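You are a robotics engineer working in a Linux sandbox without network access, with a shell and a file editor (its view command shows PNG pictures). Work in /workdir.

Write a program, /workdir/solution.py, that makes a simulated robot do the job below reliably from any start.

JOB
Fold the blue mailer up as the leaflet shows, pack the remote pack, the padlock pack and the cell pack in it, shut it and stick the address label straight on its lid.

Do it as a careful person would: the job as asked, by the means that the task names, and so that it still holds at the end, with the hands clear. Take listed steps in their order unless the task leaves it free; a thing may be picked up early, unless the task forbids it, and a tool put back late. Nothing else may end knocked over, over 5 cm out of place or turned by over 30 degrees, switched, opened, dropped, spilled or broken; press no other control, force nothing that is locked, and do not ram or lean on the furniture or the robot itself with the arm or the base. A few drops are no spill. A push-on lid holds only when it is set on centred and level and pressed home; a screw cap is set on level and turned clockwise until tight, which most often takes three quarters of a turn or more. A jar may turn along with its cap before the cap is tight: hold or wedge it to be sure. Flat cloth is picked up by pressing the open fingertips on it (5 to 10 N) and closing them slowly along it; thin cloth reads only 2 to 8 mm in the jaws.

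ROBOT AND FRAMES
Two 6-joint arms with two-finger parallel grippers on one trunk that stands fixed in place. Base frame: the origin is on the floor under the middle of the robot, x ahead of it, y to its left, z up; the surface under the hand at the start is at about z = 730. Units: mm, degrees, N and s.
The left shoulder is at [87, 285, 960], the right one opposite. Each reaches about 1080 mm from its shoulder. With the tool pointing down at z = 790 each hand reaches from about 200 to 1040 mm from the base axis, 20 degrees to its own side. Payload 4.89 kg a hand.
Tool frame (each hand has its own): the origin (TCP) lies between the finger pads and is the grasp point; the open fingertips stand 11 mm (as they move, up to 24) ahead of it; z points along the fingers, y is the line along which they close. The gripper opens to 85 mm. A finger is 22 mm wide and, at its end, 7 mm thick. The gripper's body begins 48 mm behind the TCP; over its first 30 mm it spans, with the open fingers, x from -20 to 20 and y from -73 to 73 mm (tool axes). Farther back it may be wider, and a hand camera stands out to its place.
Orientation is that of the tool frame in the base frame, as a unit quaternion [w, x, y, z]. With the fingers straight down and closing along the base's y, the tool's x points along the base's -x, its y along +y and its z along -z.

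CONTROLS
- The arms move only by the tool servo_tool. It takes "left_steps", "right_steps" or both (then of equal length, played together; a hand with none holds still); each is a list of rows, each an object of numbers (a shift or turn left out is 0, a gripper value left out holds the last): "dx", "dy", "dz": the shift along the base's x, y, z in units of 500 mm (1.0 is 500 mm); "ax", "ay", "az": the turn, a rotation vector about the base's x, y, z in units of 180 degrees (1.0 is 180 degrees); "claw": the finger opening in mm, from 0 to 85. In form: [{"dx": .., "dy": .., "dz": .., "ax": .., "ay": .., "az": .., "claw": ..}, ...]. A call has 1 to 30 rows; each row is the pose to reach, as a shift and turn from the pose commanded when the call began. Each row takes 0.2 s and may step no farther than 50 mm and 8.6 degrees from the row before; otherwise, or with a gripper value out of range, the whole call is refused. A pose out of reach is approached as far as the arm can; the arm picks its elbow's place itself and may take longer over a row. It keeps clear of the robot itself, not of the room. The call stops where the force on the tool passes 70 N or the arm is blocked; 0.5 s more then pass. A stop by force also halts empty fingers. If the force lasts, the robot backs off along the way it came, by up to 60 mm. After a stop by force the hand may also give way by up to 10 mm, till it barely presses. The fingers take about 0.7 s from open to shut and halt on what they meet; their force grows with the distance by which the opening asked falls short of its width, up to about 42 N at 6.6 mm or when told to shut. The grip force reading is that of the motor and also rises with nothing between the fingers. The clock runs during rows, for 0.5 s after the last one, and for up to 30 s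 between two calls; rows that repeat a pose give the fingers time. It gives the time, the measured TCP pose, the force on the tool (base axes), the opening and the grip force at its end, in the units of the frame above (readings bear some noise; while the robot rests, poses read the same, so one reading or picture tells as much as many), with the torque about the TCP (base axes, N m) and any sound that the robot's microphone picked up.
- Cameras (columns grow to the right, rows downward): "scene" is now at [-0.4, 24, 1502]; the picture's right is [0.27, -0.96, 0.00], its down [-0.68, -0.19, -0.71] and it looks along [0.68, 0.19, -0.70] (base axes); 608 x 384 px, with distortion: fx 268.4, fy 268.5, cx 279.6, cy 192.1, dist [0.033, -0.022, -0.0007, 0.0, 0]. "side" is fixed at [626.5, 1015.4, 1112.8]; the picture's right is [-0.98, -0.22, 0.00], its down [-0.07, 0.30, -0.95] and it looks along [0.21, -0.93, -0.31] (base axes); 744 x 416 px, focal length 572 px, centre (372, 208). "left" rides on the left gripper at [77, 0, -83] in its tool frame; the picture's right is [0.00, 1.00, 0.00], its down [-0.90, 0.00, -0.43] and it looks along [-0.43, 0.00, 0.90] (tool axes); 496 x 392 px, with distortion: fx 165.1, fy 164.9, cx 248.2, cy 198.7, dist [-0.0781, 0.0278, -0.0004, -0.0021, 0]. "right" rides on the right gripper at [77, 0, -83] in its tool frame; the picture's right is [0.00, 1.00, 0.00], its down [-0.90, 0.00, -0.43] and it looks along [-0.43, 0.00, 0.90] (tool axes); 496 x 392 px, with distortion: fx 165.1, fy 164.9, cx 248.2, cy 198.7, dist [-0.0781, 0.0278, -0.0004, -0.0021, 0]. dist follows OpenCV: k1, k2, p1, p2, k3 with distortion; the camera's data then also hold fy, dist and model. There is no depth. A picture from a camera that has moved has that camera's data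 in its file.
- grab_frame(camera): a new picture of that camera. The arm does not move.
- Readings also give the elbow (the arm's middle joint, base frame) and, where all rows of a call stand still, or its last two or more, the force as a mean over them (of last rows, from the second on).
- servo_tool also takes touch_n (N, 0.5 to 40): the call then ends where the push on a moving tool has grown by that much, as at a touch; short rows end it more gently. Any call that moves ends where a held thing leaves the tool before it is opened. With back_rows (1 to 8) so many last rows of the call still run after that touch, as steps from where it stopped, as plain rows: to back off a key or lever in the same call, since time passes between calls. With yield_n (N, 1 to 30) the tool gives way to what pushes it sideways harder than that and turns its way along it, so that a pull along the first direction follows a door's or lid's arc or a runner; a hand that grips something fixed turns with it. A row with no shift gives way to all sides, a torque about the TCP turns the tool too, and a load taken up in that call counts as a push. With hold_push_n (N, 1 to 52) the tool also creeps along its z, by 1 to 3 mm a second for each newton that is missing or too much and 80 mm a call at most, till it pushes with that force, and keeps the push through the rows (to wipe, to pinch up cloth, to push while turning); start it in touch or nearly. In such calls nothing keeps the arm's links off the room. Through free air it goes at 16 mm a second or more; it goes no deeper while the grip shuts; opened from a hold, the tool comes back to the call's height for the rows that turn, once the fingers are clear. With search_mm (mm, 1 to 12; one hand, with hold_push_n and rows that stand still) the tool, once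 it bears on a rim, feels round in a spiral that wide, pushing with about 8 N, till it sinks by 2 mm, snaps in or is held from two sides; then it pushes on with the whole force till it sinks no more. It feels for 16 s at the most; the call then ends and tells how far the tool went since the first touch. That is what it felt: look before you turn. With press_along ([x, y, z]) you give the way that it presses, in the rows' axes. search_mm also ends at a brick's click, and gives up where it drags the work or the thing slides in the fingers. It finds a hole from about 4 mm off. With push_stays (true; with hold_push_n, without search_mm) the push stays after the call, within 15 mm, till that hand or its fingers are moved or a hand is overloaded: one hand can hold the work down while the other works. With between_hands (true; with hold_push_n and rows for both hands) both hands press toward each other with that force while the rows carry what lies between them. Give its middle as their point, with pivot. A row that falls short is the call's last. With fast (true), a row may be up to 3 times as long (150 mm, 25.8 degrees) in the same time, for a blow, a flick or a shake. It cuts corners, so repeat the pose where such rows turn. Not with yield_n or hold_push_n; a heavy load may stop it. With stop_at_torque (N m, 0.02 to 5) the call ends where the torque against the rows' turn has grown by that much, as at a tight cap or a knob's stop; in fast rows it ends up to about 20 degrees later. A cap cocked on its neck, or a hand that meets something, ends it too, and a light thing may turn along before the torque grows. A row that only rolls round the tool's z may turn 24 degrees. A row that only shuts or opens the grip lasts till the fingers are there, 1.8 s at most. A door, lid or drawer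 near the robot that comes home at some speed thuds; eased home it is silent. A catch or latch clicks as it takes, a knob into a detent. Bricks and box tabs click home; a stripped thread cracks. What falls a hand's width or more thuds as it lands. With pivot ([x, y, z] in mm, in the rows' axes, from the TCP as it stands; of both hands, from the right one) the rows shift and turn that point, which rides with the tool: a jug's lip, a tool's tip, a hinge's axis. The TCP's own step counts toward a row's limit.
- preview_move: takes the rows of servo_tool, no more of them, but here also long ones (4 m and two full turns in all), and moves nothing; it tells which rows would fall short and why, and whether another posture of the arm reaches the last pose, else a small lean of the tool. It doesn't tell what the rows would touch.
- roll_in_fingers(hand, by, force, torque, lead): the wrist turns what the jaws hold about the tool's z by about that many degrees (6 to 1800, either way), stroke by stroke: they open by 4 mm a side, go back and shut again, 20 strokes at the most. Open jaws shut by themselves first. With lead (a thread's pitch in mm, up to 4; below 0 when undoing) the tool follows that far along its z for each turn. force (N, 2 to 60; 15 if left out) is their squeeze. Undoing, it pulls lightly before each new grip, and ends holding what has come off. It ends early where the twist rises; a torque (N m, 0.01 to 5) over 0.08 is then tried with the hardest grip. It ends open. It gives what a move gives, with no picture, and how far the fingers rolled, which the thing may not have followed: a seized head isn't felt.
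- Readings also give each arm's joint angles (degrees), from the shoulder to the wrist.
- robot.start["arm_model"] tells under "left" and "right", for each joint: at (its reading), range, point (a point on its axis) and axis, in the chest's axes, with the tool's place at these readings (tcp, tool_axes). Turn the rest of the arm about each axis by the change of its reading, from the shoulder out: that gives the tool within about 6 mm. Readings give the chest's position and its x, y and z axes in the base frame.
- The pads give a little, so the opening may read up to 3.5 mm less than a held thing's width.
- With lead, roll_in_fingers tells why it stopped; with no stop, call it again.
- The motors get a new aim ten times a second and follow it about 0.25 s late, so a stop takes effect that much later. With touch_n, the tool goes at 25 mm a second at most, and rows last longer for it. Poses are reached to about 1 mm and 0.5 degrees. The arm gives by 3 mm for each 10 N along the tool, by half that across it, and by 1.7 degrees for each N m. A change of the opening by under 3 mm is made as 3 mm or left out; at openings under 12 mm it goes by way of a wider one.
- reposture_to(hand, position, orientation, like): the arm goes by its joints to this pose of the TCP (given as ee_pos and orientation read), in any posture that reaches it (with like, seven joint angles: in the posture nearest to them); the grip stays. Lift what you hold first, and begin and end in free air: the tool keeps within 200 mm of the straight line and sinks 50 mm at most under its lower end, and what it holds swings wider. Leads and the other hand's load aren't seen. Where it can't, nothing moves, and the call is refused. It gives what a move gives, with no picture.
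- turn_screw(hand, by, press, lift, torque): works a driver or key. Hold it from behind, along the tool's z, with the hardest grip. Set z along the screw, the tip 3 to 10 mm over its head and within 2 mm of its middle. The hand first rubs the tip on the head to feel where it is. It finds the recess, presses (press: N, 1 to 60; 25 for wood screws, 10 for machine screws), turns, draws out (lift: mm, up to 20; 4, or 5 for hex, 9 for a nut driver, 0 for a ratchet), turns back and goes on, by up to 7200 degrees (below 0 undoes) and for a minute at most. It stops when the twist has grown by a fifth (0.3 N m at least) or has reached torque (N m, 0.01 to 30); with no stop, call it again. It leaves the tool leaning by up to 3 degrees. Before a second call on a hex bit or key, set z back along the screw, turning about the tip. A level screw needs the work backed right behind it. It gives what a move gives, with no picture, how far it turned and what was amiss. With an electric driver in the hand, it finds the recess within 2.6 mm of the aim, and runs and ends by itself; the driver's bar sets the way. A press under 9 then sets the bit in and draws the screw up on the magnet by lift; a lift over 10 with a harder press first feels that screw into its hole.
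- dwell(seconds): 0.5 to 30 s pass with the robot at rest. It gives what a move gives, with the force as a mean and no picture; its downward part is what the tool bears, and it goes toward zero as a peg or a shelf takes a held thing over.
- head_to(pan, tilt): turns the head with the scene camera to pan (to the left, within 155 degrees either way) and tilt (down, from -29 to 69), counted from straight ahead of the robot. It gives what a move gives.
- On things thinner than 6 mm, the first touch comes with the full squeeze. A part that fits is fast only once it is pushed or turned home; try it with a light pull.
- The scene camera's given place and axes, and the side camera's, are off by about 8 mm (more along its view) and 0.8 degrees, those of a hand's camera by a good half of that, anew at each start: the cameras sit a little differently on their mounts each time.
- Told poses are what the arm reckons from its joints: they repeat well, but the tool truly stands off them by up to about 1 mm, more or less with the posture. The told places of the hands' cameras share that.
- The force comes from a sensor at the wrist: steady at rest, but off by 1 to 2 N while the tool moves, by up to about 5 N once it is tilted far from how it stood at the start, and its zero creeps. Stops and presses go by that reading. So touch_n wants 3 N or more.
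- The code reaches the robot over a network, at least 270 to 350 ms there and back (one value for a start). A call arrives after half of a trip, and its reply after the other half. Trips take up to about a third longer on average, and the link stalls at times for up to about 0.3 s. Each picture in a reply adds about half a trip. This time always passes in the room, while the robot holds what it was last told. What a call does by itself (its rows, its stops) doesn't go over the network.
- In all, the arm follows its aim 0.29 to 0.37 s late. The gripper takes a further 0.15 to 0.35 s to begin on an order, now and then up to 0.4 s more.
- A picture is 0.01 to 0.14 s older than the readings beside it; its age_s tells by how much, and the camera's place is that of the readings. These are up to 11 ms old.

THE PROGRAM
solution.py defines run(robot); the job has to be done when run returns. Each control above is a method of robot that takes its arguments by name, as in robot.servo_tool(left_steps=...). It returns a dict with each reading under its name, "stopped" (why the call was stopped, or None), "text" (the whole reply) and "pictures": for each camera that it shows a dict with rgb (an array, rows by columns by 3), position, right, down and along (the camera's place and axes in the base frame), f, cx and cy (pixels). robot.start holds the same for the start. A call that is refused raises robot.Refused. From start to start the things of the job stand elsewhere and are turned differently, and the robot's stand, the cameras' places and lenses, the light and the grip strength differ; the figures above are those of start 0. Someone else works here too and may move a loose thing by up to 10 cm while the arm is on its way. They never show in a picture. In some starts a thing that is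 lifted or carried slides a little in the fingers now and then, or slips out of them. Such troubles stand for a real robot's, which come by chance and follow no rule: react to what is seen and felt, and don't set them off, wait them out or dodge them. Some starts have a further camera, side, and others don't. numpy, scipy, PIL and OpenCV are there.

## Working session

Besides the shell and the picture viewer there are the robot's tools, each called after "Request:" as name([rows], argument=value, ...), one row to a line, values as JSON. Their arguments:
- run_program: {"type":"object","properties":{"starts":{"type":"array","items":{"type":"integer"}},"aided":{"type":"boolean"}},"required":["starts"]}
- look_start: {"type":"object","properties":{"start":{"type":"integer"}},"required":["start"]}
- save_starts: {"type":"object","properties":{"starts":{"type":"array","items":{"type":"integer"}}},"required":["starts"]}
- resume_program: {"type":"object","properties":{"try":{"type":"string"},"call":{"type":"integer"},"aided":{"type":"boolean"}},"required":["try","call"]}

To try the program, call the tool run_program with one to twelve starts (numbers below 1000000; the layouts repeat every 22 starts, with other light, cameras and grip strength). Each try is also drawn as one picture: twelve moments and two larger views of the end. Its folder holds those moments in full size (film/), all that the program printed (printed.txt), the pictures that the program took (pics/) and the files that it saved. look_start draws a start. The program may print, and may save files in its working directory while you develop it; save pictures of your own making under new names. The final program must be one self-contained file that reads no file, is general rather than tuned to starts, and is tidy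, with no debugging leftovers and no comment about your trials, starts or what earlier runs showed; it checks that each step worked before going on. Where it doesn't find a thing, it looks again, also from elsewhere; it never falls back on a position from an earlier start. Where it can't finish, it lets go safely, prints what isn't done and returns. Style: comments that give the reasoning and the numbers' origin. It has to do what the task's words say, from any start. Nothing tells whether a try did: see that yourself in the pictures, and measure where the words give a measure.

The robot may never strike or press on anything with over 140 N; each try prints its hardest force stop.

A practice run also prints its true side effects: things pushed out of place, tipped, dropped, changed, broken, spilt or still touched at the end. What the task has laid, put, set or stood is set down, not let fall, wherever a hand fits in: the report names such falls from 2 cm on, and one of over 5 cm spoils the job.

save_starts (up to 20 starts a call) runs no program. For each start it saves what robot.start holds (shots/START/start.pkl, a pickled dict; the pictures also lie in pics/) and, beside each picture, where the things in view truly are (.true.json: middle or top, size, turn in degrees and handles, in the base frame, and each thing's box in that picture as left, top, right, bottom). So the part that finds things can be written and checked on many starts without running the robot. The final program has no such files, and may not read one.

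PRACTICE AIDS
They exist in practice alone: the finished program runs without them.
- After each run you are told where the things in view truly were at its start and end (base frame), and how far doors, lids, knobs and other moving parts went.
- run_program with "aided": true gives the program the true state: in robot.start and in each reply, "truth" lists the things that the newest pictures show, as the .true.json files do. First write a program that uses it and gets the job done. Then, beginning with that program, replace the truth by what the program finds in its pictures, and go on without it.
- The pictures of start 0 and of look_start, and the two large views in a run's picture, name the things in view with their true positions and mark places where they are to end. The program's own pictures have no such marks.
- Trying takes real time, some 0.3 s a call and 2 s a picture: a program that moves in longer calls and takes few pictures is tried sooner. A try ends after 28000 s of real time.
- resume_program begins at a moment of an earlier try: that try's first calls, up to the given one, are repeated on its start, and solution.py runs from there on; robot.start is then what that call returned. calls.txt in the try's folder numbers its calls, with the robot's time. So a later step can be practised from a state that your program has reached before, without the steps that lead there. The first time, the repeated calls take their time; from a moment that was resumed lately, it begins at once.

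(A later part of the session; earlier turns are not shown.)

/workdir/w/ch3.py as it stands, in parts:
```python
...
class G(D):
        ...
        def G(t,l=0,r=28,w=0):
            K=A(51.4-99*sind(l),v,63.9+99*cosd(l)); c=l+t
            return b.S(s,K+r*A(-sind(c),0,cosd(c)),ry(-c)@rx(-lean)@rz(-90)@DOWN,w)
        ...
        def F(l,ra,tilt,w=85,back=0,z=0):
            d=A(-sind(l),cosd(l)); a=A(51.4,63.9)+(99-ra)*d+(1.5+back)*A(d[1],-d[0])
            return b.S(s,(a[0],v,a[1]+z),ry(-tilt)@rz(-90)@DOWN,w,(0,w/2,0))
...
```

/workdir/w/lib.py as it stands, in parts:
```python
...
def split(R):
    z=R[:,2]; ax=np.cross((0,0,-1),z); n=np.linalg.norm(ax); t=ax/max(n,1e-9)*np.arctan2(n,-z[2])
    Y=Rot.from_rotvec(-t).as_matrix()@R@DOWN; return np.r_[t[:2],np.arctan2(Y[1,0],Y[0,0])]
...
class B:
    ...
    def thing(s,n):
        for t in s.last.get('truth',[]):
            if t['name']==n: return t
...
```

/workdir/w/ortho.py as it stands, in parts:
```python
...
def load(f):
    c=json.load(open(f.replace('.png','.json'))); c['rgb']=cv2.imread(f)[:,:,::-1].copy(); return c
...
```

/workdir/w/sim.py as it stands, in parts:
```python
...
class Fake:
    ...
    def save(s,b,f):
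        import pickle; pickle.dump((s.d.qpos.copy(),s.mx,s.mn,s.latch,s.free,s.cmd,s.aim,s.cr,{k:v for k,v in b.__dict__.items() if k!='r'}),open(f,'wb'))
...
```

View /workdir/runs/028_start2/film.png

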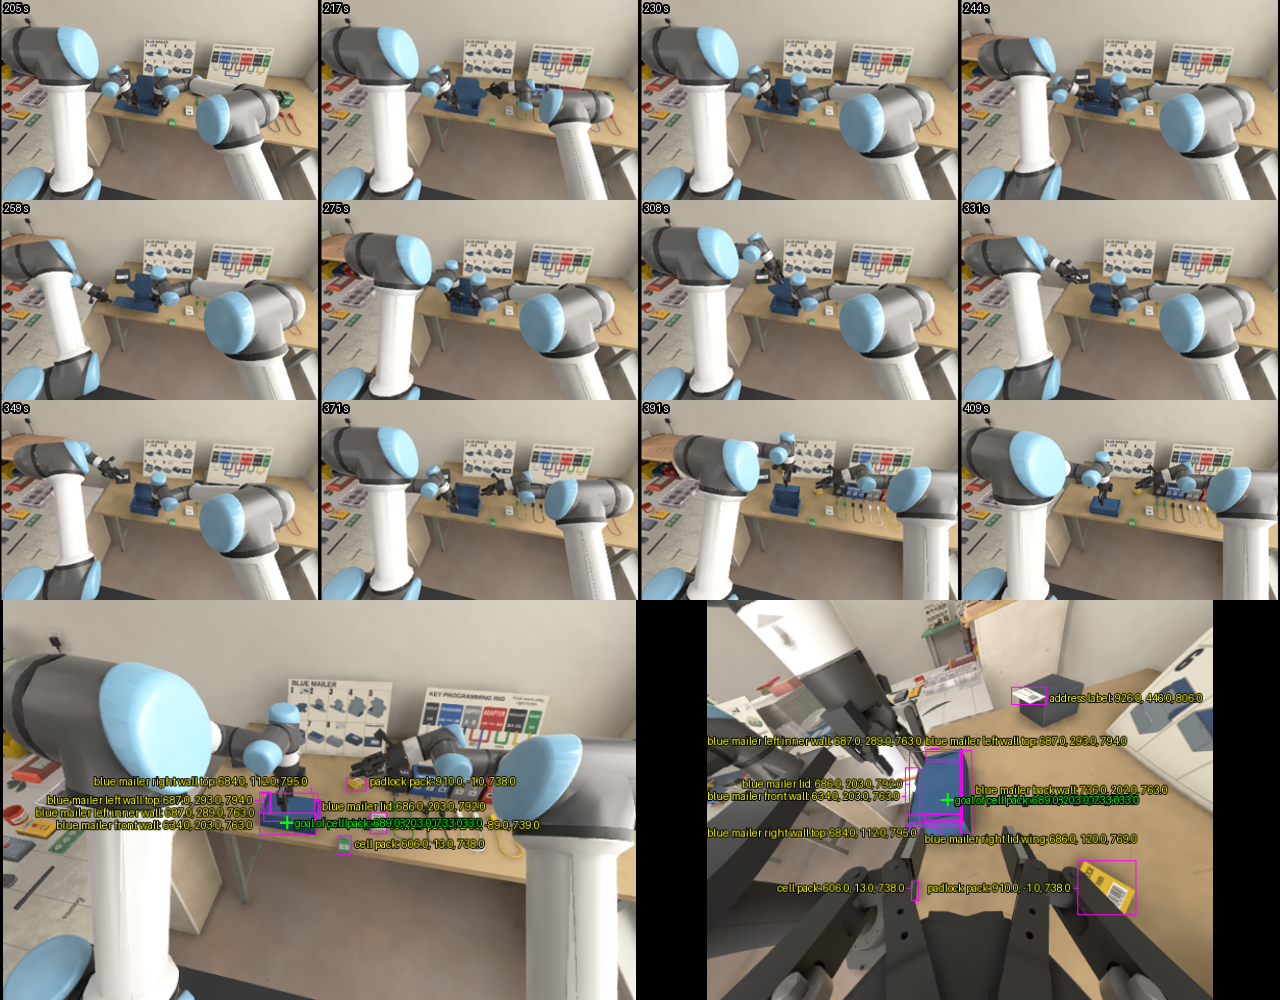

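```bash
cd /workdir; grep -n -i -E "heard|click" runs/028_start2/text.txt | head; grep -A22 "^#4 tuck" runs/028_start2/text.txt | cut -c1-400
```

```text
#4 tuck
time_s: 315.4
left_ee_pos: [766.0, 237.3, 865.9]
left_orientation: [0.619, 0.612, 0.343, 0.353]
left_contact_force: [-1.6, -4.3, 3.1]
left_ft_torque: [0.01, -0.32, 0.9]
left_grip_width: 2.9
left_grip_force: 23.0
left_joint angles: [-8.8, 64.8, 0.0, 100.2, 256.2, 50.1, -89.7]
left_elbow: [441.0, 471.9, 1140.8]
right_ee_pos: [678.2, 111.0, 785.9]
right_orientation: [0.13, 0.008, 0.992, -0.004]
right_contact_force: [-1.6, 0.6, -0.6]
right_ft_torque: [-0.13, 0.04, -0.07]
right_grip_width: 9.7
right_grip_force: 27.8
right_joint angles: [33.8, 52.4, 0.0, 71.8, 136.3, 98.7, 33.9]
right_elbow: [336.0, -227.1, 1219.1]
left joints allow a turn about the tool's z of: [80.0, -260.0]
the left forearm leant on something, up to 20 N
chest position: [-0.2, 0.0, 959.9]
chest axes: [[1.0, 0.0, 0.0002], [0.0, 1.0, 0.0], [-0.0002, 0.0, 1.0]]
head pan, tilt: [12.9, 43.1]
```

```bash
cd /workdir; python - <<'E'
import json,glob
from PIL import Image
fs=[]
for s in (1,7,12,18,20):
    print(s,sorted(x.split('/')[-1] for x in glob.glob(f'runs/025_start{s}/pics/*.png')))
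import pickle
for s in range(22):
    for f in sorted(glob.glob(f'shots/{s}/pics/*scene.true.json')):
        T=json.load(open(f)); T=T if isinstance(T,list) else T.get('things',T)
        for t in T:
            if 'label' in t['name'] or 'feeder' in t['name']: print(s,{k:v for k,v in t.items()})
E
cat w/ortho.py
```

```text
1 ['000_left.png', '000_right.png', '000_scene.png', '000_side.png', '003_left.png', '006_left.png', '009_left.png', '010_scene.png', '018_left.png', '024_left.png', '026_left.png', '041_right.png', '044_right.png']
7 ['000_left.png', '000_right.png', '000_scene.png', '000_side.png', '003_left.png', '006_left.png', '008_left.png', '009_scene.png', '017_left.png']
12 ['000_left.png', '000_right.png', '000_scene.png', '000_side.png', '004_left.png', '006_left.png', '009_left.png', '010_scene.png', '018_left.png', '023_left.png', '026_left.png', '041_right.png', '044_right.png']
18 ['000_left.png', '000_right.png', '000_scene.png', '000_side.png', '003_left.png', '006_left.png', '008_left.png', '009_scene.png', '017_left.png', '022_left.png', '025_left.png', '040_right.png', '043_right.png']
20 ['000_left.png', '000_right.png', '000_scene.png', '000_side.png', '003_left.png', '006_left.png', '008_left.png', '009_scene.png', '017_left.png', '022_left.png', '025_left.png', '039_right.png', '042_right.png']
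0 {'name': 'address label', 'centre': [851.0, 463.0, 806.0], 'size': [89.0, 44.0, 0.0], 'yaw': -62.0, 'tilt': 0, 'foot_top_z': [805.0, 806.0], 'box': [231, 150, 246, 159]}
1 {'name': 'address label', 'centre': [970.0, 467.0, 806.0], 'size': [89.0, 44.0, 0.0], 'yaw': -76.0, 'tilt': 0, 'foot_top_z': [805.0, 806.0], 'box': [188, 149, 212, 157]}
2 {'name': 'address label', 'centre': [926.0, 446.0, 806.0], 'size': [89.0, 44.0, 0.0], 'yaw': -72.0, 'tilt': 0, 'foot_top_z': [805.0, 806.0], 'box': [221, 144, 243, 152]}
3 {'name': 'address label', 'centre': [914.0, 462.0, 806.0], 'size': [89.0, 44.0, 0.0], 'yaw': -98.0, 'tilt': 0, 'foot_top_z': [805.0, 806.0], 'box': [197, 150, 214, 158]}
4 {'name': 'address label', 'centre': [940.0, 577.0, 806.0], 'size': [89.0, 44.0, 0.0], 'yaw': -113.0, 'tilt': 0, 'foot_top_z': [805.0, 806.0], 'box': [217, 154, 233, 162]}
5 {'name': 'address label', 'centre': [896.0, 514.0, 806.0], 'size': [89.0, 44.0, 0.0], 'yaw': -102.0, 'tilt': 0, 'foot_top_z': [805.0, 806.0], 'box': [233, 129, 258, 141]}
6 {'name': 'address label', 'centre': [929.0, 530.0, 806.0], 'size': [89.0, 44.0, 0.0], 'yaw': -122.0, 'tilt': 0, 'foot_top_z': [805.0, 806.0], 'box': [212, 141, 231, 154]}
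7 {'name': 'address label', 'centre': [931.0, 506.0, 806.0], 'size': [89.0, 44.0, 0.0], 'yaw': -110.0, 'tilt': 0, 'foot_top_z': [805.0, 806.0], 'box': [223, 126, 247, 139]}
8 {'name': 'address label', 'centre': [851.0, 433.0, 806.0], 'size': [89.0, 44.0, 0.0], 'yaw': -94.0, 'tilt': 0, 'foot_top_z': [805.0, 806.0], 'box': [272, 155, 295, 168]}
9 {'name': 'address label', 'centre': [873.0, 482.0, 806.0], 'size': [89.0, 44.0, 0.0], 'yaw': -89.0, 'tilt': 0, 'foot_top_z': [805.0, 806.0], 'box': [194, 153, 219, 162]}
9 {'name': 'label feeder', 'centre': [934.0, 484.0, 767.0], 'size': [120.0, 118.0, 75.0], 'yaw': -89.0, 'tilt': 0, 'foot_top_z': [730.0, 805.0], 'box': [193, 140, 231, 172]}
10 {'name': 'address label', 'centre': [835.0, 485.0, 806.0], 'size': [89.0, 44.0, 0.0], 'yaw': -87.0, 'tilt': 0, 'foot_top_z': [805.0, 806.0], 'box': [178, 158, 207, 169]}
11 {'name': 'address label', 'centre': [901.0, 533.0, 806.0], 'size': [89.0, 44.0, 0.0], 'yaw': -105.0, 'tilt': 0, 'foot_top_z': [805.0, 806.0], 'box': [192, 149, 214, 159]}
12 {'name': 'address label', 'centre': [922.0, 485.0, 806.0], 'size': [89.0, 44.0, 0.0], 'yaw': -66.0, 'tilt': 0, 'foot_top_z': [805.0, 806.0], 'box': [180, 147, 203, 157]}
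13 {'name': 'address label', 'centre': [854.0, 461.0, 806.0], 'size': [89.0, 44.0, 0.0], 'yaw': -84.0, 'tilt': 0, 'foot_top_z': [805.0, 806.0], 'box': [194, 146, 219, 156]}
14 {'name': 'address label', 'centre': [846.0, 529.0, 806.0], 'size': [89.0, 44.0, 0.0], 'yaw': -96.0, 'tilt': 0, 'foot_top_z': [805.0, 806.0], 'box': [205, 154, 229, 164]}
14 {'name': 'label feeder', 'centre': [907.0, 523.0, 767.0], 'size': [120.0, 118.0, 75.0], 'yaw': -96.0, 'tilt': 0, 'foot_top_z': [730.0, 805.0], 'box': [207, 141, 244, 173]}
15 {'name': 'address label', 'centre': [871.0, 520.0, 806.0], 'size': [89.0, 44.0, 0.0], 'yaw': -85.0, 'tilt': 0, 'foot_top_z': [805.0, 806.0]}
16 {'name': 'address label', 'centre': [938.0, 551.0, 806.0], 'size': [89.0, 44.0, 0.0], 'yaw': -79.0, 'tilt': 0, 'foot_top_z': [805.0, 806.0], 'box': [217, 153, 238, 159]}
17 {'name': 'address label', 'centre': [915.0, 544.0, 806.0], 'size': [89.0, 44.0, 0.0], 'yaw': -92.0, 'tilt': 0, 'foot_top_z': [805.0, 806.0], 'box': [216, 147, 238, 156]}
18 {'name': 'address label', 'centre': [878.0, 468.0, 806.0], 'size': [89.0, 44.0, 0.0], 'yaw': -76.0, 'tilt': 0, 'foot_top_z': [805.0, 806.0], 'box': [206, 154, 225, 162]}
19 {'name': 'address label', 'centre': [858.0, 438.0, 806.0], 'size': [89.0, 44.0, 0.0], 'yaw': -74.0, 'tilt': 0, 'foot_top_z': [805.0, 806.0], 'box': [200, 147, 221, 156]}
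20 {'name': 'address label', 'centre': [908.0, 458.0, 806.0], 'size': [89.0, 44.0, 0.0], 'yaw': -69.0, 'tilt': 0, 'foot_top_z': [805.0, 806.0], 'box': [180, 151, 207, 162]}
21 {'name': 'address label', 'centre': [987.0, 522.0, 806.0], 'size': [89.0, 44.0, 0.0], 'yaw': -101.0, 'tilt': 0, 'foot_top_z': [805.0, 806.0], 'box': [220, 150, 239, 157]}
import json,numpy as np,cv2
def load(f):
    c=json.load(open(f.replace('.png','.json'))); c['rgb']=cv2.imread(f)[:,:,::-1].copy(); return c
def proj(c,P):
    d=P-np.array(c['position']); z=d@np.array(c['along'])
    x=d@np.array(c['right'])/z; y=d@np.array(c['down'])/z
    k1,k2,p1,p2,k3=c.get('dist',[0]*5); r2=x*x+y*y; g=1+k1*r2+k2*r2*r2+k3*r2**3
    xd=x*g+2*p1*x*y+p2*(r2+2*x*x); yd=y*g+p1*(r2+2*y*y)+2*p2*x*y
    return np.stack([c['f']*xd+c['cx'],c.get('fy',c['f'])*yd+c['cy']],-1)
def ortho(c,ctr,yaw,z,ur,vr,s):
    u=np.arange(ur[1],ur[0],-1/s); v=np.arange(vr[1],vr[0],-1/s)
    U,V=np.meshgrid(u,v,indexing='ij'); a=np.radians(yaw)
    P=np.stack([ctr[0]+U*np.cos(a)-V*np.sin(a),ctr[1]+U*np.sin(a)+V*np.cos(a),U*0+z],-1)
    p=proj(c,P).astype(np.float32)
    return cv2.remap(c['rgb'],p[...,0],p[...,1],cv2.INTER_CUBIC)
def grid(im,ur,vr,s,st=20):
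    im=im.copy()
    for u in range(int(np.ceil(ur[0]/st))*st,ur[1],st):
        y=int((ur[1]-u)*s); cv2.putText(im,str(u),(0,y+4),0,.4,(255,0,0))
        for v in range(int(np.ceil(vr[0]/st))*st,vr[1],st):
            x=int((vr[1]-v)*s); cv2.circle(im,(x,y),1,(255,0,0),-1); cv2.putText(im,str(v),(x-12,12),0,.4,(255,0,0))
    return im
```

```bash
cd /workdir; python - <<'E'
import json,glob
for s in range(22):
    D={}
    for f in sorted(glob.glob(f'shots/{s}/pics/*.true.json')):
        T=json.load(open(f)); T=T if isinstance(T,list) else T.get('things',T)
        for t in T: D[t['name']]=t
    o=f'{s:2d}'
    for n in('blue mailer','address label','remote pack','padlock pack','cell pack','green lead'):
        t=D.get(n); o+=f" {n.split()[0][:3]}({t['centre'][0]:.0f},{t['centre'][1]:.0f},{t.get('yaw',0)+90*(n[0] in'ba'):.0f})" if t else ' -'
    print(o)
E
cat > solution.py <<'E'
import sys; sys.path.insert(0,'/workdir/w')
from ch3 import *
def run(robot):
    b=G(robot)
    try:
        L=b.thing('address label'); M=b.thing('blue mailer')
        var={873:0,854:1,851:2,858:3}[int(L['centre'][0])]
        def lab(tag):
            t=b.thing('address label')
            if t: open('log.txt','a').write(f"   {tag} label {b.F.T@(np.array(t['centre'])-b.O)} size {t['size']} yaw {t['yaw']+90} tilt {t['tilt']} z {t['foot_top_z']}\n")
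        b.O=A(*L['centre'][:2],730); b.F=rz(L['yaw']+90)
        pit=35; dep=(12,12,7,12)[var]; v0=(0,0,0,30)[var]
        P=lambda u,z,w,p=pit,v=v0:b.T((u,v,z),ry(p-90)@rz(-90)@DOWN,w)
        b.go('look',left=b.T((-60,0,170),ry(-20)@DOWN,85)); b.pic('left'); lab('start')
        b.go('pre',left=[P(-70,130,30),P(-55,92,30),P(-40,80,30)]); b.go('in',left=P(-22+dep,76.5,30),step=10,wait=1); b.pic('left')
        b.go('pinch',left=P(-22+dep,76.5,0),wait=4); b.pic('left'); lab('pinched')
        b.go('peel',left=[P(-22+dep,84,0),P(-22+dep+2,100,0),P(-22+dep,130,0)],step=6,wait=1); b.pic('left'); lab('peeled')
        b.O=A(*M['centre'][:2],733); b.F=rz(M['yaw']+90)
        free=44-dep
        b.go('over',left=[P(-10,150,0),P(22-free*cosd(pit),free*sind(pit)+25,0)],right=[b.T((0,-150,150),DOWN,85),b.T((45,-95,45),rx(35)@rz(0)@DOWN,85)]); b.pic('right'); lab('over')
        b.go('touch',left=P(22-free*cosd(pit),free*sind(pit),0),step=5,wait=1); b.pic('right'); lab('touch')
        b.go('lay',left=[P(22-free*cosd(pit)-2,13,0),P(22-free*cosd(pit)-4,8,0)],step=3,wait=1); b.pic('right'); lab('lay')
        R=rx(25)@ry(10)@rz(90)@DOWN; Q=lambda u,v,z:b.T((u,v,z),R,0,(-11,0,0))
        if var!=1:
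            b.go('',right=[Q(16,-70,50),Q(16,-15,25),Q(16,-15,6)]); b.go('press',right=Q(16,-15,-3),step=4,wait=2); b.pic('right'); lab('press')
        u0=22-free*cosd(pit)-4
        b.go('open',left=b.T((u0,v0,8),ry(pit-90)@rz(-90)@DOWN,14,(0,-7,0)),wait=4); b.pic('right'); lab('open')
        for d in (8,16,40):
            b.go(f'out{d}',left=b.T((u0-d,v0,8),ry(pit-90)@rz(-90)@DOWN,14,(0,-7,0)),step=4,wait=1); b.pic('right'); lab('out')
        b.go('up',left=b.T((-60,0,90),ry(-20)@DOWN,85),right=b.T((45,-95,45),rx(35)@rz(0)@DOWN,85)); b.pic('right'); b.pic('left'); lab('end')
    except Stop: pass
E
```

```text
 0 blu(742,211,28) add(851,463,28) rem(671,32,67) pad(775,-34,85) cel(976,58,-58) gre(727,-120,0)
 1 blu(754,283,-14) add(970,467,14) rem(760,-53,91) pad(923,15,-31) cel(1010,44,101) gre(777,-120,0)
 2 blu(773,171,-1) add(926,446,18) rem(723,-89,-84) pad(910,-1,45) cel(658,10,-90) gre(727,-170,0)
 3 blu(752,160,-13) add(914,462,-8) rem(691,-87,-99) pad(924,-86,93) cel(839,-70,85) gre(727,-170,0)
 4 blu(753,316,5) add(940,577,-23) rem(691,101,-3) pad(770,15,-48) cel(1008,184,-40) gre(777,-70,0)
 5 blu(705,253,9) add(896,514,-12) rem(650,16,-17) pad(793,-25,-109) cel(881,30,25) gre(727,-120,0)
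 6 blu(719,258,18) add(929,530,-32) rem(674,-10,82) pad(832,-5,17) cel(907,72,-165) gre(727,-120,0)
 7 blu(721,291,-2) add(931,506,-20) rem(668,-15,-164) pad(784,-17,52) cel(911,76,-170) gre(727,-120,0)
 8 blu(745,193,12) add(851,433,-4) rem(668,-13,-169) pad(923,-51,-127) cel(787,-80,26) gre(727,-170,0)
 9 blu(778,244,8) add(873,482,1) rem(716,-25,165) pad(904,3,1) cel(974,-17,75) gre(777,-120,0)
10 blu(697,234,-17) add(835,485,3) rem(682,-34,48) pad(900,20,167) cel(1001,-31,122) gre(727,-120,0)
11 blu(698,237,13) add(901,533,-15) rem(667,-30,-154) pad(791,-17,23) cel(919,64,59) gre(727,-120,0)
12 blu(761,234,16) add(922,485,24) rem(730,-49,-88) pad(848,-30,26) cel(994,86,52) gre(777,-120,0)
13 blu(765,232,9) add(854,461,6) rem(977,-37,136) pad(867,-7,-96) cel(695,-70,22) gre(727,-170,0)
14 blu(731,232,10) add(846,529,-6) rem(713,-38,-44) pad(932,-4,21) cel(912,75,-178) -
15 blu(774,244,6) add(871,520,5) rem(752,-38,-81) pad(1009,105,-144) cel(924,28,-158) gre(777,-120,0)
16 blu(787,301,22) add(938,551,11) rem(729,35,-31) pad(820,8,-107) cel(986,87,153) gre(777,-70,0)
17 blu(799,290,-12) add(915,544,-2) rem(695,24,134) pad(886,45,-35) cel(1047,106,151) gre(777,-70,0)
18 blu(720,237,15) add(878,468,14) rem(879,20,-121) pad(779,-25,-76) cel(967,62,1) gre(727,-120,0)
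19 blu(736,186,3) add(858,438,16) rem(688,-94,90) pad(653,20,-80) cel(940,-58,112) gre(727,-170,0)
20 blu(759,250,3) add(908,458,21) rem(705,-30,86) pad(909,-1,8) cel(1025,16,-132) gre(777,-120,0)
21 blu(820,278,-4) add(987,522,-11) rem(927,103,-67) pad(1030,75,-101) cel(707,92,-47) gre(777,-70,0)
```

```bash
cd /workdir; sed -i 's/b.T((45,-95,45),rx(35)@rz(0)@DOWN,85)/b.T((10,-50,45),rx(25)@rz(90)@DOWN,85)/g' solution.py; grep -c "10,-50,45" solution.py
```

```text
2
```

Request:
run_program(starts=[9,13,8,19], aided=true)

```text
start 9: the program ran to its end; ended at 27 s after 16 calls; force stops 0; side effects: order label is still touched; picture: runs/029_start9/film.png
truly, at the start (base frame, mm): blue mailer middle [778.0, 244.0, 731.0], turned -82.0 degrees; remote pack middle [716.0, -25.0, 739.0], turned 165.0 degrees; blue mailer inside top [782.0, 245.0, 733.0], turned -82.0 degrees; padlock pack middle [904.0, 3.0, 738.0], turned 1.0 degrees; cell pack middle [974.0, -17.0, 738.0], turned 75.0 degrees; address label middle [873.0, 482.0, 806.0], turned -89.0 degrees; blue mailer left inner wall middle [752.0, 436.0, 731.0], turned to -0.0 degrees (shut 90.0, open 0.0); blue mailer left wall top middle [757.0, 403.0, 731.0], turned to -0.0 degrees (shut 90.0, open 0.0); blue mailer left front ear middle [682.0, 345.0, 731.0], turned to -0.0 degrees (shut 90.0, open 0.0); blue mailer left outer wall middle [761.0, 368.0, 731.0], turned to -0.0 degrees (shut 90.0, open 0.0); blue mailer left back ear middle [844.0, 366.0, 731.0], turned to 0.0 degrees (shut 90.0, open 0.0); blue mailer front wall middle [696.0, 233.0, 731.0], turned to 0.0 degrees (shut 90.0, open 0.0); label feeder middle [934.0, 484.0, 767.0], turned -89.0 degrees;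 green lead middle [777.0, -120.0, 734.0]; blue mailer left lid wing middle [927.0, 370.0, 731.0], turned to 0.0 degrees (shut 90.0, open 0.0); blue mailer back wall middle [860.0, 255.0, 731.0], turned to -0.0 degrees (shut 90.0, open 0.0)
truly, at the end (base frame, mm): blue mailer middle [778.0, 244.0, 731.0], turned -82.0 degrees; remote pack middle [716.0, -25.0, 739.0], turned 165.0 degrees; blue mailer inside top [782.0, 245.0, 733.0], turned -82.0 degrees; padlock pack middle [904.0, 3.0, 738.0], turned 1.0 degrees; cell pack middle [974.0, -17.0, 738.0], turned 75.0 degrees; address label middle [781.0, 245.0, 742.0], turned -81.0 degrees; blue mailer front wall middle [696.0, 233.0, 731.0], turned to 0.0 degrees (shut 90.0, open 0.0); blue mailer right outer wall middle [795.0, 120.0, 731.0], turned to 0.0 degrees (shut 90.0, open 0.0); blue mailer right back ear middle [874.0, 143.0, 731.0], turned to 0.0 degrees (shut 90.0, open 0.0); blue mailer right wall top middle [799.0, 86.0, 732.0], turned to -0.0 degrees (shut 90.0, open 0.0); blue mailer back wall middle [860.0, 255.0, 731.0], turned to 0.0 degrees (shut 90.0, open 0.0); blue mailer right front ear middle [712.0, 122.0, 731.0], turned to 0.0 degrees (shut 90.0, open 0.0); blue mailer left front ear middle [682.0, 345.0, 732.0], turned to 0.0 degrees (shut 90.0, open 0.0); blue mailer left outer wall middle [761.0, 368.0, 731.0], turned to 0.0 degrees (shut 90.0, open 0.0); blue mailer right inner wall middle [804.0, 52.0, 732.0], turned to -0.0 degrees (shut 90.0, open 0.0); blue mailer left back ear middle [844.0, 366.0, 731.0], turned to 0.0 degrees (shut 90.0, open 0.0)
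truly, parts that move: blue mailer left inner wall turns from 90 (shut) to 0 (open) degrees: -0 at the start, -0 to -0 on the way, -0 at the end; blue mailer left wall top turns from 90 (shut) to 0 (open) degrees: -0 at the start, -0 to -0 on the way, -0 at the end; blue mailer left front ear turns from 90 (shut) to 0 (open) degrees: -0 at the start, -0 to -0 on the way, 0 at the end; blue mailer left outer wall turns from 90 (shut) to 0 (open) degrees: -0 at the start, -0 to -0 on the way, 0 at the end; blue mailer left back ear turns from 90 (shut) to 0 (open) degrees: 0 at the start, 0 to 0 on the way, 0 at the end; blue mailer front wall turns from 90 (shut) to 0 (open) degrees: 0 at the start, 0 to 0 on the way, 0 at the end; blue mailer left lid wing turns from 90 (shut) to 0 (open) degrees: 0 at the start, 0 to 0 on the way, 0 at the end; blue mailer back wall turns from 90 (shut) to 0 (open) degrees: -0 at the start, -0 to -0 on the way, 0 at the end

start 13: the program ran to its end; ended at 40 s after 26 calls; force stops 0; side effects: order label is still touched; picture: runs/029_start13/film.png
truly, at the start (base frame, mm): blue mailer middle [765.0, 232.0, 731.0], turned -81.0 degrees; remote pack middle [977.0, -37.0, 739.0], turned 136.0 degrees; blue mailer inside top [769.0, 232.0, 733.0], turned -81.0 degrees; padlock pack middle [867.0, -7.0, 738.0], turned -96.0 degrees; cell pack middle [695.0, -70.0, 738.0], turned 22.0 degrees; address label middle [854.0, 461.0, 806.0], turned -84.0 degrees; blue mailer left front ear middle [666.0, 329.0, 731.0], turned to -0.0 degrees (shut 90.0, open 0.0); blue mailer front wall middle [684.0, 218.0, 731.0], turned to 0.0 degrees (shut 90.0, open 0.0); blue mailer left outer wall middle [745.0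, 355.0, 731.0], turned to -0.0 degrees (shut 90.0, open 0.0); blue mailer left wall top middle [739.0, 389.0, 731.0], turned to -0.0 degrees (shut 90.0, open 0.0); blue mailer left inner wall middle [734.0, 423.0, 731.0], turned to -0.0 degrees (shut 90.0, open 0.0); green lead middle [727.0, -170.0, 734.0]; blue mailer right front ear middle [704.0, 107.0, 731.0], turned to -0.0 degrees (shut 90.0, open 0.0); blue mailer left back ear middle [827.0, 356.0, 731.0], turned to 0.0 degrees (shut 90.0, open 0.0); black lead middle [726.0, -275.0, 734.0]; green plug middle [828.0, -144.0, 737.0], turned -90.0 degrees
truly, at the end (base frame, mm): blue mailer middle [766.0, 232.0, 732.0], turned -81.0 degrees; remote pack middle [977.0, -37.0, 739.0], turned 136.0 degrees; blue mailer inside top [770.0, 232.0, 733.0], turned -81.0 degrees; padlock pack middle [867.0, -7.0, 738.0], turned -96.0 degrees; cell pack middle [695.0, -70.0, 738.0], turned 22.0 degrees; address label middle [738.0, 192.0, 820.0], turned -142.0 degrees; blue mailer right outer wall middle [786.0, 108.0, 732.0], turned to 0.0 degrees (shut 90.0, open 0.0); blue mailer front wall middle [684.0, 218.0, 732.0], turned to 0.0 degrees (shut 90.0, open 0.0); blue mailer back wall middle [848.0, 245.0, 732.0], turned to 0.0 degrees (shut 90.0, open 0.0); blue mailer right back ear middle [865.0, 134.0, 732.0], turned to 0.0 degrees (shut 90.0, open 0.0); blue mailer right wall top middle [792.0, 74.0, 732.0], turned to -0.0 degrees (shut 90.0, open 0.0); blue mailer right front ear middle [704.0, 107.0, 732.0], turned to 0.0 degrees (shut 90.0, open 0.0); blue mailer right inner wall middle [798.0, 40.0, 732.0], turned to -0.0 degrees (shut 90.0, open 0.0); blue mailer left front ear middle [667.0, 329.0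, 732.0], turned to 0.0 degrees (shut 90.0, open 0.0); blue mailer right lid wing middle [945.0, 155.0, 732.0], turned to 0.0 degrees (shut 90.0, open 0.0); blue mailer left outer wall middle [745.0, 355.0, 732.0], turned to 0.0 degrees (shut 90.0, open 0.0)
truly, parts that move: blue mailer left front ear turns from 90 (shut) to 0 (open) degrees: -0 at the start, -0 to -0 on the way, 0 at the end; blue mailer front wall turns from 90 (shut) to 0 (open) degrees: 0 at the start, 0 to 0 on the way, 0 at the end; blue mailer left outer wall turns from 90 (shut) to 0 (open) degrees: -0 at the start, -0 to -0 on the way, 0 at the end; blue mailer left wall top turns from 90 (shut) to 0 (open) degrees: -0 at the start, -0 to -0 on the way, -0 at the end; blue mailer left inner wall turns from 90 (shut) to 0 (open) degrees: -0 at the start, -0 to -0 on the way, -0 at the end; blue mailer right front ear turns from 90 (shut) to 0 (open) degrees: -0 at the start, -0 to -0 on the way, 0 at the end; blue mailer left back ear turns from 90 (shut) to 0 (open) degrees: 0 at the start, 0 to 0 on the way, 0 at the end; blue mailer left lid wing turns from 90 (shut) to 0 (open) degrees: 0 at the start, 0 to 0 on the way, 0 at the end

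start 8: the program ran to its end; ended at 48 s after 30 calls; force stops 0; side effects: none; picture: runs/029_start8/film.png
truly, at the start (base frame, mm): blue mailer middle [745.0, 193.0, 731.0], turned -78.0 degrees; remote pack middle [668.0, -13.0, 739.0], turned -169.0 degrees; blue mailer inside top [749.0, 193.0, 733.0], turned -78.0 degrees; padlock pack middle [923.0, -51.0, 738.0], turned -127.0 degrees; cell pack middle [787.0, -80.0, 738.0], turned 26.0 degrees; address label middle [851.0, 433.0, 806.0], turned -94.0 degrees; blue mailer left front ear middle [643.0, 286.0, 731.0], turned to -0.0 degrees (shut 90.0, open 0.0); blue mailer left wall top middle [713.0, 349.0, 731.0], turned to -0.0 degrees (shut 90.0, open 0.0); blue mailer left outer wall middle [720.0, 315.0, 731.0], turned to -0.0 degrees (shut 90.0, open 0.0); blue mailer left inner wall middle [706.0, 382.0, 731.0], turned to -0.0 degrees (shut 90.0, open 0.0); blue mailer front wall middle [664.0, 176.0, 731.0], turned to 0.0 degrees (shut 90.0, open 0.0); blue mailer left back ear middle [802.0, 319.0, 731.0], turned to 0.0 degrees (shut 90.0, open 0.0); green lead middle [727.0, -170.0, 734.0]; black lead middle [726.0, -275.0, 734.0]; blue mailer back wall middle [827.0, 209.0, 731.0], turned to -0.0 degrees (shut 90.0, open 0.0); blue mailer right front ear middle [688.0, 66.0, 731.0], turned to -0.0 degrees (shut 90.0, open 0.0)
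truly, at the end (base frame, mm): blue mailer middle [747.0, 191.0, 732.0], turned -78.0 degrees; remote pack middle [668.0, -13.0, 739.0], turned -169.0 degrees; blue mailer inside top [751.0, 192.0, 733.0], turned -78.0 degrees; padlock pack middle [923.0, -51.0, 738.0], turned -127.0 degrees; cell pack middle [787.0, -80.0, 738.0], turned 26.0 degrees; address label middle [749.0, 192.0, 733.0], turned -78.0 degrees; blue mailer right outer wall middle [773.0, 69.0, 732.0], turned to 0.0 degrees (shut 90.0, open 0.0); blue mailer front wall middle [666.0, 174.0, 731.0], turned to 0.0 degrees (shut 90.0, open 0.0); blue mailer back wall middle [828.0, 209.0, 732.0], turned to -0.0 degrees (shut 90.0, open 0.0); blue mailer right back ear middle [850.0, 98.0, 732.0], turned to 0.0 degrees (shut 90.0, open 0.0); blue mailer right wall top middle [780.0, 35.0, 732.0], turned to 0.0 degrees (shut 90.0, open 0.0); blue mailer right front ear middle [691.0, 64.0, 732.0], turned to 0.0 degrees (shut 90.0, open 0.0); blue mailer left front ear middle [643.0, 284.0, 732.0], turned to 0.0 degrees (shut 90.0, open 0.0); blue mailer right inner wall middle [787.0, 2.0, 732.0], turned to -0.0 degrees (shut 90.0, open 0.0); blue mailer left outer wall middle [721.0, 313.0, 732.0], turned to 0.0 degrees (shut 90.0, open 0.0); blue mailer lid middle [908.0, 226.0, 732.0], turned to -0.0 degrees (shut 90.0, open 0.0)
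truly, parts that move: blue mailer left front ear turns from 90 (shut) to 0 (open) degrees: -0 at the start, -0 to -0 on the way, 0 at the end; blue mailer left wall top turns from 90 (shut) to 0 (open) degrees: -0 at the start, -0 to -0 on the way, -0 at the end; blue mailer left outer wall turns from 90 (shut) to 0 (open) degrees: -0 at the start, -0 to -0 on the way, 0 at the end; blue mailer left inner wall turns from 90 (shut) to 0 (open) degrees: -0 at the start, -0 to -0 on the way, -0 at the end; blue mailer front wall turns from 90 (shut) to 0 (open) degrees: 0 at the start, 0 to 0 on the way, 0 at the end; blue mailer left back ear turns from 90 (shut) to 0 (open) degrees: 0 at the start, 0 to 0 on the way, 0 at the end; blue mailer back wall turns from 90 (shut) to 0 (open) degrees: -0 at the start, -0 to -0 on the way, -0 at the end; blue mailer right front ear turns from 90 (shut) to 0 (open) degrees: -0 at the start, -0 to -0 on the way, 0 at the end

start 19: the program ran to its end; ended at 48 s after 29 calls; force stops 0; side effects: none; picture: runs/029_start19/film.png
truly, at the start (base frame, mm): blue mailer middle [736.0, 186.0, 731.0], turned -87.0 degrees; remote pack middle [688.0, -94.0, 739.0], turned 90.0 degrees; blue mailer inside top [740.0, 186.0, 733.0], turned -87.0 degrees; padlock pack middle [653.0, 20.0, 738.0], turned -80.0 degrees; cell pack middle [940.0, -58.0, 738.0], turned 112.0 degrees; address label middle [858.0, 438.0, 806.0], turned -74.0 degrees; blue mailer left front ear middle [649.0, 294.0, 731.0], turned to -0.0 degrees (shut 90.0, open 0.0); blue mailer front wall middle [653.0, 182.0, 731.0], turned to 0.0 degrees (shut 90.0, open 0.0); blue mailer left wall top middle [728.0, 345.0, 731.0],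 turned to -0.0 degrees (shut 90.0, open 0.0); blue mailer left outer wall middle [730.0, 310.0, 731.0], turned to -0.0 degrees (shut 90.0, open 0.0); blue mailer left inner wall middle [727.0, 379.0, 731.0], turned to -0.0 degrees (shut 90.0, open 0.0); blue mailer right front ear middle [660.0, 69.0, 731.0], turned to -0.0 degrees (shut 90.0, open 0.0); green lead middle [727.0, -170.0, 734.0]; blue mailer right inner wall middle [746.0, -8.0, 731.0], turned to -0.0 degrees (shut 90.0, open 0.0); blue mailer right wall top middle [744.0, 26.0, 731.0], turned to -0.0 degrees (shut 90.0, open 0.0); blue mailer right outer wall middle [742.0, 61.0, 731.0], turned to 0.0 degrees (shut 90.0, open 0.0)
truly, at the end (base frame, mm): blue mailer middle [744.0, 181.0, 732.0], turned -86.0 degrees; remote pack middle [688.0, -94.0, 739.0], turned 90.0 degrees; blue mailer inside top [748.0, 182.0, 733.0], turned -86.0 degrees; padlock pack middle [654.0, 18.0, 738.0], turned -86.0 degrees; cell pack middle [940.0, -58.0, 738.0], turned 112.0 degrees; address label middle [748.0, 184.0, 733.0], turned -87.0 degrees; blue mailer right outer wall middle [752.0, 57.0, 732.0], turned to 0.0 degrees (shut 90.0, open 0.0); blue mailer front wall middle [661.0, 176.0, 732.0], turned to 0.0 degrees (shut 90.0, open 0.0); blue mailer back wall middle [827.0, 187.0, 732.0], turned to 0.0 degrees (shut 90.0, open 0.0); blue mailer right back ear middle [833.0, 75.0, 732.0], turned to 0.0 degrees (shut 90.0, open 0.0); blue mailer right front ear middle [670.0, 64.0, 732.0], turned to 0.1 degrees (shut 90.0, open 0.0); blue mailer right wall top middle [754.0, 22.0, 732.0], turned to -0.0 degrees (shut 90.0, open 0.0); blue mailer left front ear middle [655.0, 288.0, 732.0], turned to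 0.0 degrees (shut 90.0, open 0.0); blue mailer right inner wall middle [757.0, -12.0, 732.0], turned to -0.0 degrees (shut 90.0, open 0.0); blue mailer left outer wall middle [735.0, 306.0, 732.0], turned to 0.0 degrees (shut 90.0, open 0.0); blue mailer lid middle [908.0, 192.0, 732.0], turned to 0.0 degrees (shut 90.0, open 0.0)
truly, parts that move: blue mailer left front ear turns from 90 (shut) to 0 (open) degrees: -0 at the start, -0 to -0 on the way, 0 at the end; blue mailer front wall turns from 90 (shut) to 0 (open) degrees: 0 at the start, 0 to 0 on the way, 0 at the end; blue mailer left wall top turns from 90 (shut) to 0 (open) degrees: -0 at the start, -0 to -0 on the way, -0 at the end; blue mailer left outer wall turns from 90 (shut) to 0 (open) degrees: -0 at the start, -0 to -0 on the way, 0 at the end; blue mailer left inner wall turns from 90 (shut) to 0 (open) degrees: -0 at the start, -0 to -0 on the way, -0 at the end; blue mailer right front ear turns from 90 (shut) to 0 (open) degrees: -0 at the start, -0 to 0.1 on the way, 0.1 at the end; blue mailer right inner wall turns from 90 (shut) to 0 (open) degrees: -0 at the start, -0 to -0 on the way, -0 at the end; blue mailer right wall top turns from 90 (shut) to 0 (open) degrees: -0 at the start, -0 to -0 on the way, -0 at the end
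```

```bash
cd /workdir; for s in 9 13 8 19; do echo == $s; cut -c1-150 runs/029_start$s/log.txt | sed -E 's/ M\(.*//'; tail -3 runs/029_start$s/printed.txt; done
```

```text
== 9
#1 look L(-60,0,170)F(0,0,-1)w85 R(-330,-570,286)F(0,0,0)w85
   start label [ 0.  0. 76.] size [89.0, 44.0, 0.0] yaw 1.0 tilt 0 z [805.0, 806.0]
#3 pre L(-40,0,80)F(0,0,-2)w30 R(-330,-570,286)F(0,0,0)w85
#4 in L(-11,0,77)F(0,0,-3)w30 R(-330,-570,286)F(0,0,1)w85
#6 pinch L(-11,0,75)F(-4,0,-3)w6 R(-330,-570,286)F(0,0,0)w85
   pinched label [ 1. -0. 78.] size [89.0, 44.0, 0.0] yaw 1.0 tilt 1 z [807.0, 808.0]
#8 peel L(-10,0,130)F(0,0,-3)w0 R(-330,-570,286)F(0,0,0)w85
   peeled label [ -1.   0. 122.] size [89.0, 44.0, 0.0] yaw 1.0 tilt 35 z [839.0, 866.0]
#10 over L(-4,0,44)F(0,0,-2)w0 R(10,-50,44)F(-1,1,0)w85
   over label [ 5.1  0.3 36. ] size [89.0, 44.0, 0.0] yaw 8.0 tilt 35 z [756.0, 782.0]
#12 touch L(-5,0,19)F(0,0,0)w0 R(10,-50,45)F(-1,1,0)w85
   touch label [ 5.1  0.3 12. ] size [89.0, 44.0, 0.0] yaw 8.0 tilt 33 z [733.0, 758.0]
#14 lay L(-8,0,13)F(0,0,6)w2 R(10,-50,45)F(-1,1,0)w85
   lay label [3.1 0.6 9. ] size [89.0, 44.0, 0.0] yaw 9.0 tilt 23 z [733.0, 750.0]
#16 SHORT  L(-8,0,13)F(-1,0,6)w2 R(13,-67,41)F(0,1,0)w0 |right hand out of reach, approached as far as the arm can: row 2 (row 2: joint 3 at its end (
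== 13
#1 look L(-60,0,169)F(0,0,0)w85 R(-356,-516,330)F(0,0,0)w85
   start label [ 0.  0. 76.] size [89.0, 44.0, 0.0] yaw 6.0 tilt 0 z [805.0, 806.0]
#3 pre L(-40,0,80)F(1,-2,1)w30 R(-356,-516,330)F(0,0,0)w85
#4 in L(-10,1,77)F(1,-3,2)w30 R(-356,-516,330)F(0,0,0)w85
#6 pinch L(-11,1,75)F(-4,-2,2)w5 R(-356,-516,330)F(0,0,0)w85
   pinched label [ 1.  -0.1 78. ] size [89.0, 44.0, 0.0] yaw 6.0 tilt 1 z [808.0, 809.0]
#8 peel L(-10,0,130)F(1,-3,2)w0 R(-356,-516,330)F(0,0,0)w85
   peeled label [  0.   0. 123.] size [89.0, 44.0, 0.0] yaw 6.0 tilt 35 z [840.0, 866.0]
#10 over L(-4,1,43)F(1,-2,2)w0 R(10,-50,46)F(0,0,1)w85
   over label [ 6.1  0.  36. ] size [89.0, 44.0, 0.0] yaw 9.0 tilt 35 z [756.0, 782.0]
#12 touch L(-4,1,19)F(0,-2,4)w0 R(10,-50,46)F(1,1,0)w85
   touch label [ 6.1  0.  12. ] size [89.0, 44.0, 0.0] yaw 9.0 tilt 34 z [733.0, 758.0]
#14 lay L(-8,1,12)F(0,-2,10)w2 R(10,-50,46)F(0,0,0)w85
   lay label [ 4.  -0.6  8. ] size [89.0, 44.0, 0.0] yaw 9.0 tilt 22 z [733.0, 750.0]
#16 open L(-4,1,14)F(1,-2,2)w14 R(10,-50,46)F(0,0,0)w85
   open label [5.1 0.2 7. ] size [89.0, 44.0, 0.0] yaw 9.0 tilt 18 z [733.0, 747.0]
#18 out8 L(-12,1,14)F(1,-2,2)w14 R(10,-50,46)F(1,1,0)w85
   out label [-2.1 -0.7  7. ] size [89.0, 44.0, 0.0] yaw 9.0 tilt 18 z [733.0, 747.0]
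#20 out16 L(-21,0,14)F(1,-2,2)w14 R(10,-50,46)F(0,0,0)w85
   out label [-11.2  -0.3   7. ] size [89.0, 44.0, 0.0] yaw 9.0 tilt 18 z [733.0, 747.0]
#22 out40 L(-45,1,14)F(2,-2,2)w14 R(10,-50,46)F(1,1,0)w85
   out label [-35.5  -0.5   7. ] size [89.0, 44.0, 0.0] yaw 9.0 tilt 18 z [733.0, 747.0]
#24 up L(-61,0,91)F(0,1,1)w85 R(10,-50,46)F(0,1,0)w85
   end label [-32.9 -35.3  87. ] size [89.0, 44.0, 0.0] yaw -52.0 tilt 105 z [787.0, 853.0]
== 8
#1 look L(-61,0,170)F(-1,0,1)w85 R(-196,-666,320)F(-1,0,0)w85
   start label [ 0.  0. 76.] size [89.0, 44.0, 0.0] yaw -4.0 tilt 0 z [805.0, 806.0]
#3 pre L(-40,0,80)F(-2,-1,0)w30 R(-196,-666,320)F(-1,0,0)w85
#4 in L(-15,0,76)F(-2,0,0)w30 R(-195,-665,320)F(-1,0,0)w85
#6 pinch L(-16,1,74)F(-5,0,0)w3 R(-195,-665,320)F(-1,0,0)w85
   pinched label [ 0.  0. 76.] size [89.0, 44.0, 0.0] yaw -4.0 tilt 0 z [806.0, 806.0]
#8 peel L(-15,0,130)F(-1,-1,0)w0 R(-195,-665,320)F(-1,0,0)w85
   peeled label [ -2.   -0.1 120. ] size [89.0, 44.0, 0.0] yaw -4.0 tilt 35 z [837.0, 863.0]
#10 over L(-8,1,46)F(-1,0,0)w0 R(10,-50,45)F(-1,2,0)w85
   over label [ 5.1 -0.1 37. ] size [89.0, 44.0, 0.0] yaw 11.0 tilt 35 z [756.0, 783.0]
#12 touch L(-8,1,21)F(-1,0,1)w0 R(10,-50,45)F(-1,2,0)w85
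   touch label [ 5.1 -0.1 12. ] size [89.0, 44.0, 0.0] yaw 11.0 tilt 33 z [733.0, 758.0]
#14 lay L(-12,0,9)F(-1,1,2)w2 R(10,-50,45)F(-1,2,0)w85
   lay label [ 3.9 -0.8  6. ] size [89.0, 44.0, 0.0] yaw 11.0 tilt 15 z [733.0, 745.0]
#17 press L(-12,0,8)F(1,0,-3)w2 R(17,-25,6)F(-7,0,26)w0
   press label [ 3.9 -0.8  5. ] size [89.0, 44.0, 0.0] yaw 11.0 tilt 13 z [733.0, 744.0]
#19 open L(-9,0,13)F(-2,-1,-1)w11 R(18,-25,6)F(-3,1,25)w0
   open label [ 7.8 -1.7 15. ] size [89.0, 44.0, 0.0] yaw 6.0 tilt 25 z [733.0, 763.0]
#21   (left) L(-17,1,14)F(-1,0,-1)w14 R(18,-25,5)F(-1,1,4)w0 STOP:stopped in row 3 (left hand): the held thing left the tool; 
#22 out8 L(-17,0,14)F(-1,0,0)w14 R(18,-25,5)F(-2,1,3)w0
   out label [4.1 0.1 2. ] size [89.0, 44.0, 0.0] yaw 11.0 tilt 4 z [733.0, 737.0]
#24 out16 L(-24,0,14)F(-1,0,0)w14 R(18,-25,5)F(-2,1,3)w0
   out label [4.1 0.1 2. ] size [89.0, 44.0, 0.0] yaw 11.0 tilt 4 z [733.0, 736.0]
#26 out40 L(-48,-1,14)F(-1,0,0)w14 R(18,-25,5)F(-2,1,3)w0
   out label [4.1 0.1 1. ] size [89.0, 44.0, 0.0] yaw 11.0 tilt 3 z [733.0, 736.0]
#28 up L(-60,0,90)F(0,0,0)w85 R(11,-50,44)F(-1,2,0)w85
   end label [ 3.7 -1.8  0. ] size [89.0, 44.0, 0.0] yaw 12.0 tilt 0 z [733.0, 734.0]
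== 19
#1 look L(-60,0,170)F(0,0,-1)w85 R(-435,-416,298)F(1,0,0)w85
   start label [ 0.  0. 76.] size [89.0, 44.0, 0.0] yaw 16.0 tilt 0 z [805.0, 806.0]
#3 pre L(-41,30,80)F(-1,1,-3)w30 R(-435,-416,298)F(0,0,0)w85
#4 in L(-11,30,76)F(-1,0,-3)w30 R(-435,-416,298)F(0,0,0)w85
#6 pinch L(-10,30,82)F(-2,0,6)w3 R(-436,-416,298)F(0,-1,0)w85
   pinched label [ 6.2  3.4 92. ] size [89.0, 44.0, 0.0] yaw 24.0 tilt 28 z [805.0, 840.0]
#8 peel L(-10,30,130)F(-1,0,-3)w0 R(-435,-416,298)F(0,0,0)w85
   peeled label [ -1.6   1.5 121. ] size [89.0, 44.0, 0.0] yaw 13.0 tilt 36 z [834.0, 867.0]
#10 over L(-4,31,44)F(-2,0,-2)w0 R(10,-50,46)F(-1,-1,0)w85
   over label [ 4.   0.8 34. ] size [89.0, 44.0, 0.0] yaw 0.0 tilt 36 z [750.0, 784.0]
#12 touch L(-5,31,19)F(-1,0,-2)w0 R(10,-50,45)F(0,-1,1)w85
   touch label [ 6.   0.7 13. ] size [89.0, 44.0, 0.0] yaw 5.0 tilt 35 z [733.0, 759.0]
#14 lay L(-8,30,13)F(-1,0,8)w2 R(10,-50,46)F(-1,-1,1)w85
   lay label [ 4.   0.8 10. ] size [89.0, 44.0, 0.0] yaw 5.0 tilt 25 z [733.0, 752.0]
#17 press L(-9,31,11)F(-2,1,1)w2 R(18,-24,7)F(-2,-2,26)w0
   press label [4.  0.8 8. ] size [89.0, 44.0, 0.0] yaw 4.0 tilt 21 z [733.0, 750.0]
#19 open L(-5,30,14)F(-3,-1,-3)w14 R(18,-24,4)F(0,-1,22)w0
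   open label [ 4.  -0.2 11. ] size [89.0, 44.0, 0.0] yaw 2.0 tilt 28 z [733.0, 755.0]
#21 out8 L(-13,30,14)F(-1,-1,-3)w14 R(18,-24,4)F(-1,-1,22)w0
   out label [ 4.  -0.2 11. ] size [89.0, 44.0, 0.0] yaw 2.0 tilt 26 z [733.0, 755.0]
#23 out16 L(-21,31,14)F(-1,0,-2)w14 R(18,-24,4)F(-1,-1,22)w0
   out label [ 4.  -0.2 11. ] size [89.0, 44.0, 0.0] yaw 2.0 tilt 26 z [733.0, 755.0]
#25 out40 L(-45,30,14)F(-1,-1,-3)w14 R(18,-24,4)F(-1,-2,22)w0
   out label [ 3.9 -2.2 16. ] size [89.0, 44.0, 0.0] yaw 2.0 tilt 32 z [733.0, 764.0]
#27 up L(-60,0,90)F(-1,-1,-1)w85 R(10,-50,45)F(0,0,0)w85
   end label [11.9 -2.6  0. ] size [89.0, 44.0, 0.0] yaw 3.0 tilt 0 z [733.0, 734.0]
```

```bash
cd /workdir; ls runs/029_start8/pics/*.png; python - <<'E'
import glob
from PIL import Image
fs=sorted(glob.glob('runs/029_start8/pics/0[0-9][1-9]*.png')+glob.glob('runs/029_start8/pics/0[1-9]0*.png'))
ims=[]
for f in fs:
    im=Image.open(f).convert('RGB')
    ims.append(im.crop((148,130,348,290)).resize((400,320),Image.LANCZOS))
W=Image.new('RGB',(1600,320*((len(ims)+3)//4)))
for k,i in enumerate(ims): W.paste(i,(k%4*400,k//4*320))
W.save('w/m.jpg')
E
```

```text
runs/029_start8/pics/000_left.png
runs/029_start8/pics/000_right.png
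runs/029_start8/pics/000_scene.png
runs/029_start8/pics/000_side.png
runs/029_start8/pics/002_left.png
runs/029_start8/pics/006_left.png
runs/029_start8/pics/008_left.png
runs/029_start8/pics/011_left.png
runs/029_start8/pics/014_right.png
runs/029_start8/pics/016_right.png
runs/029_start8/pics/019_right.png
runs/029_start8/pics/022_right.png
runs/029_start8/pics/025_right.png
runs/029_start8/pics/029_right.png
runs/029_start8/pics/031_right.png
runs/029_start8/pics/034_right.png
runs/029_start8/pics/036_right.png
runs/029_start8/pics/037_left.png
```

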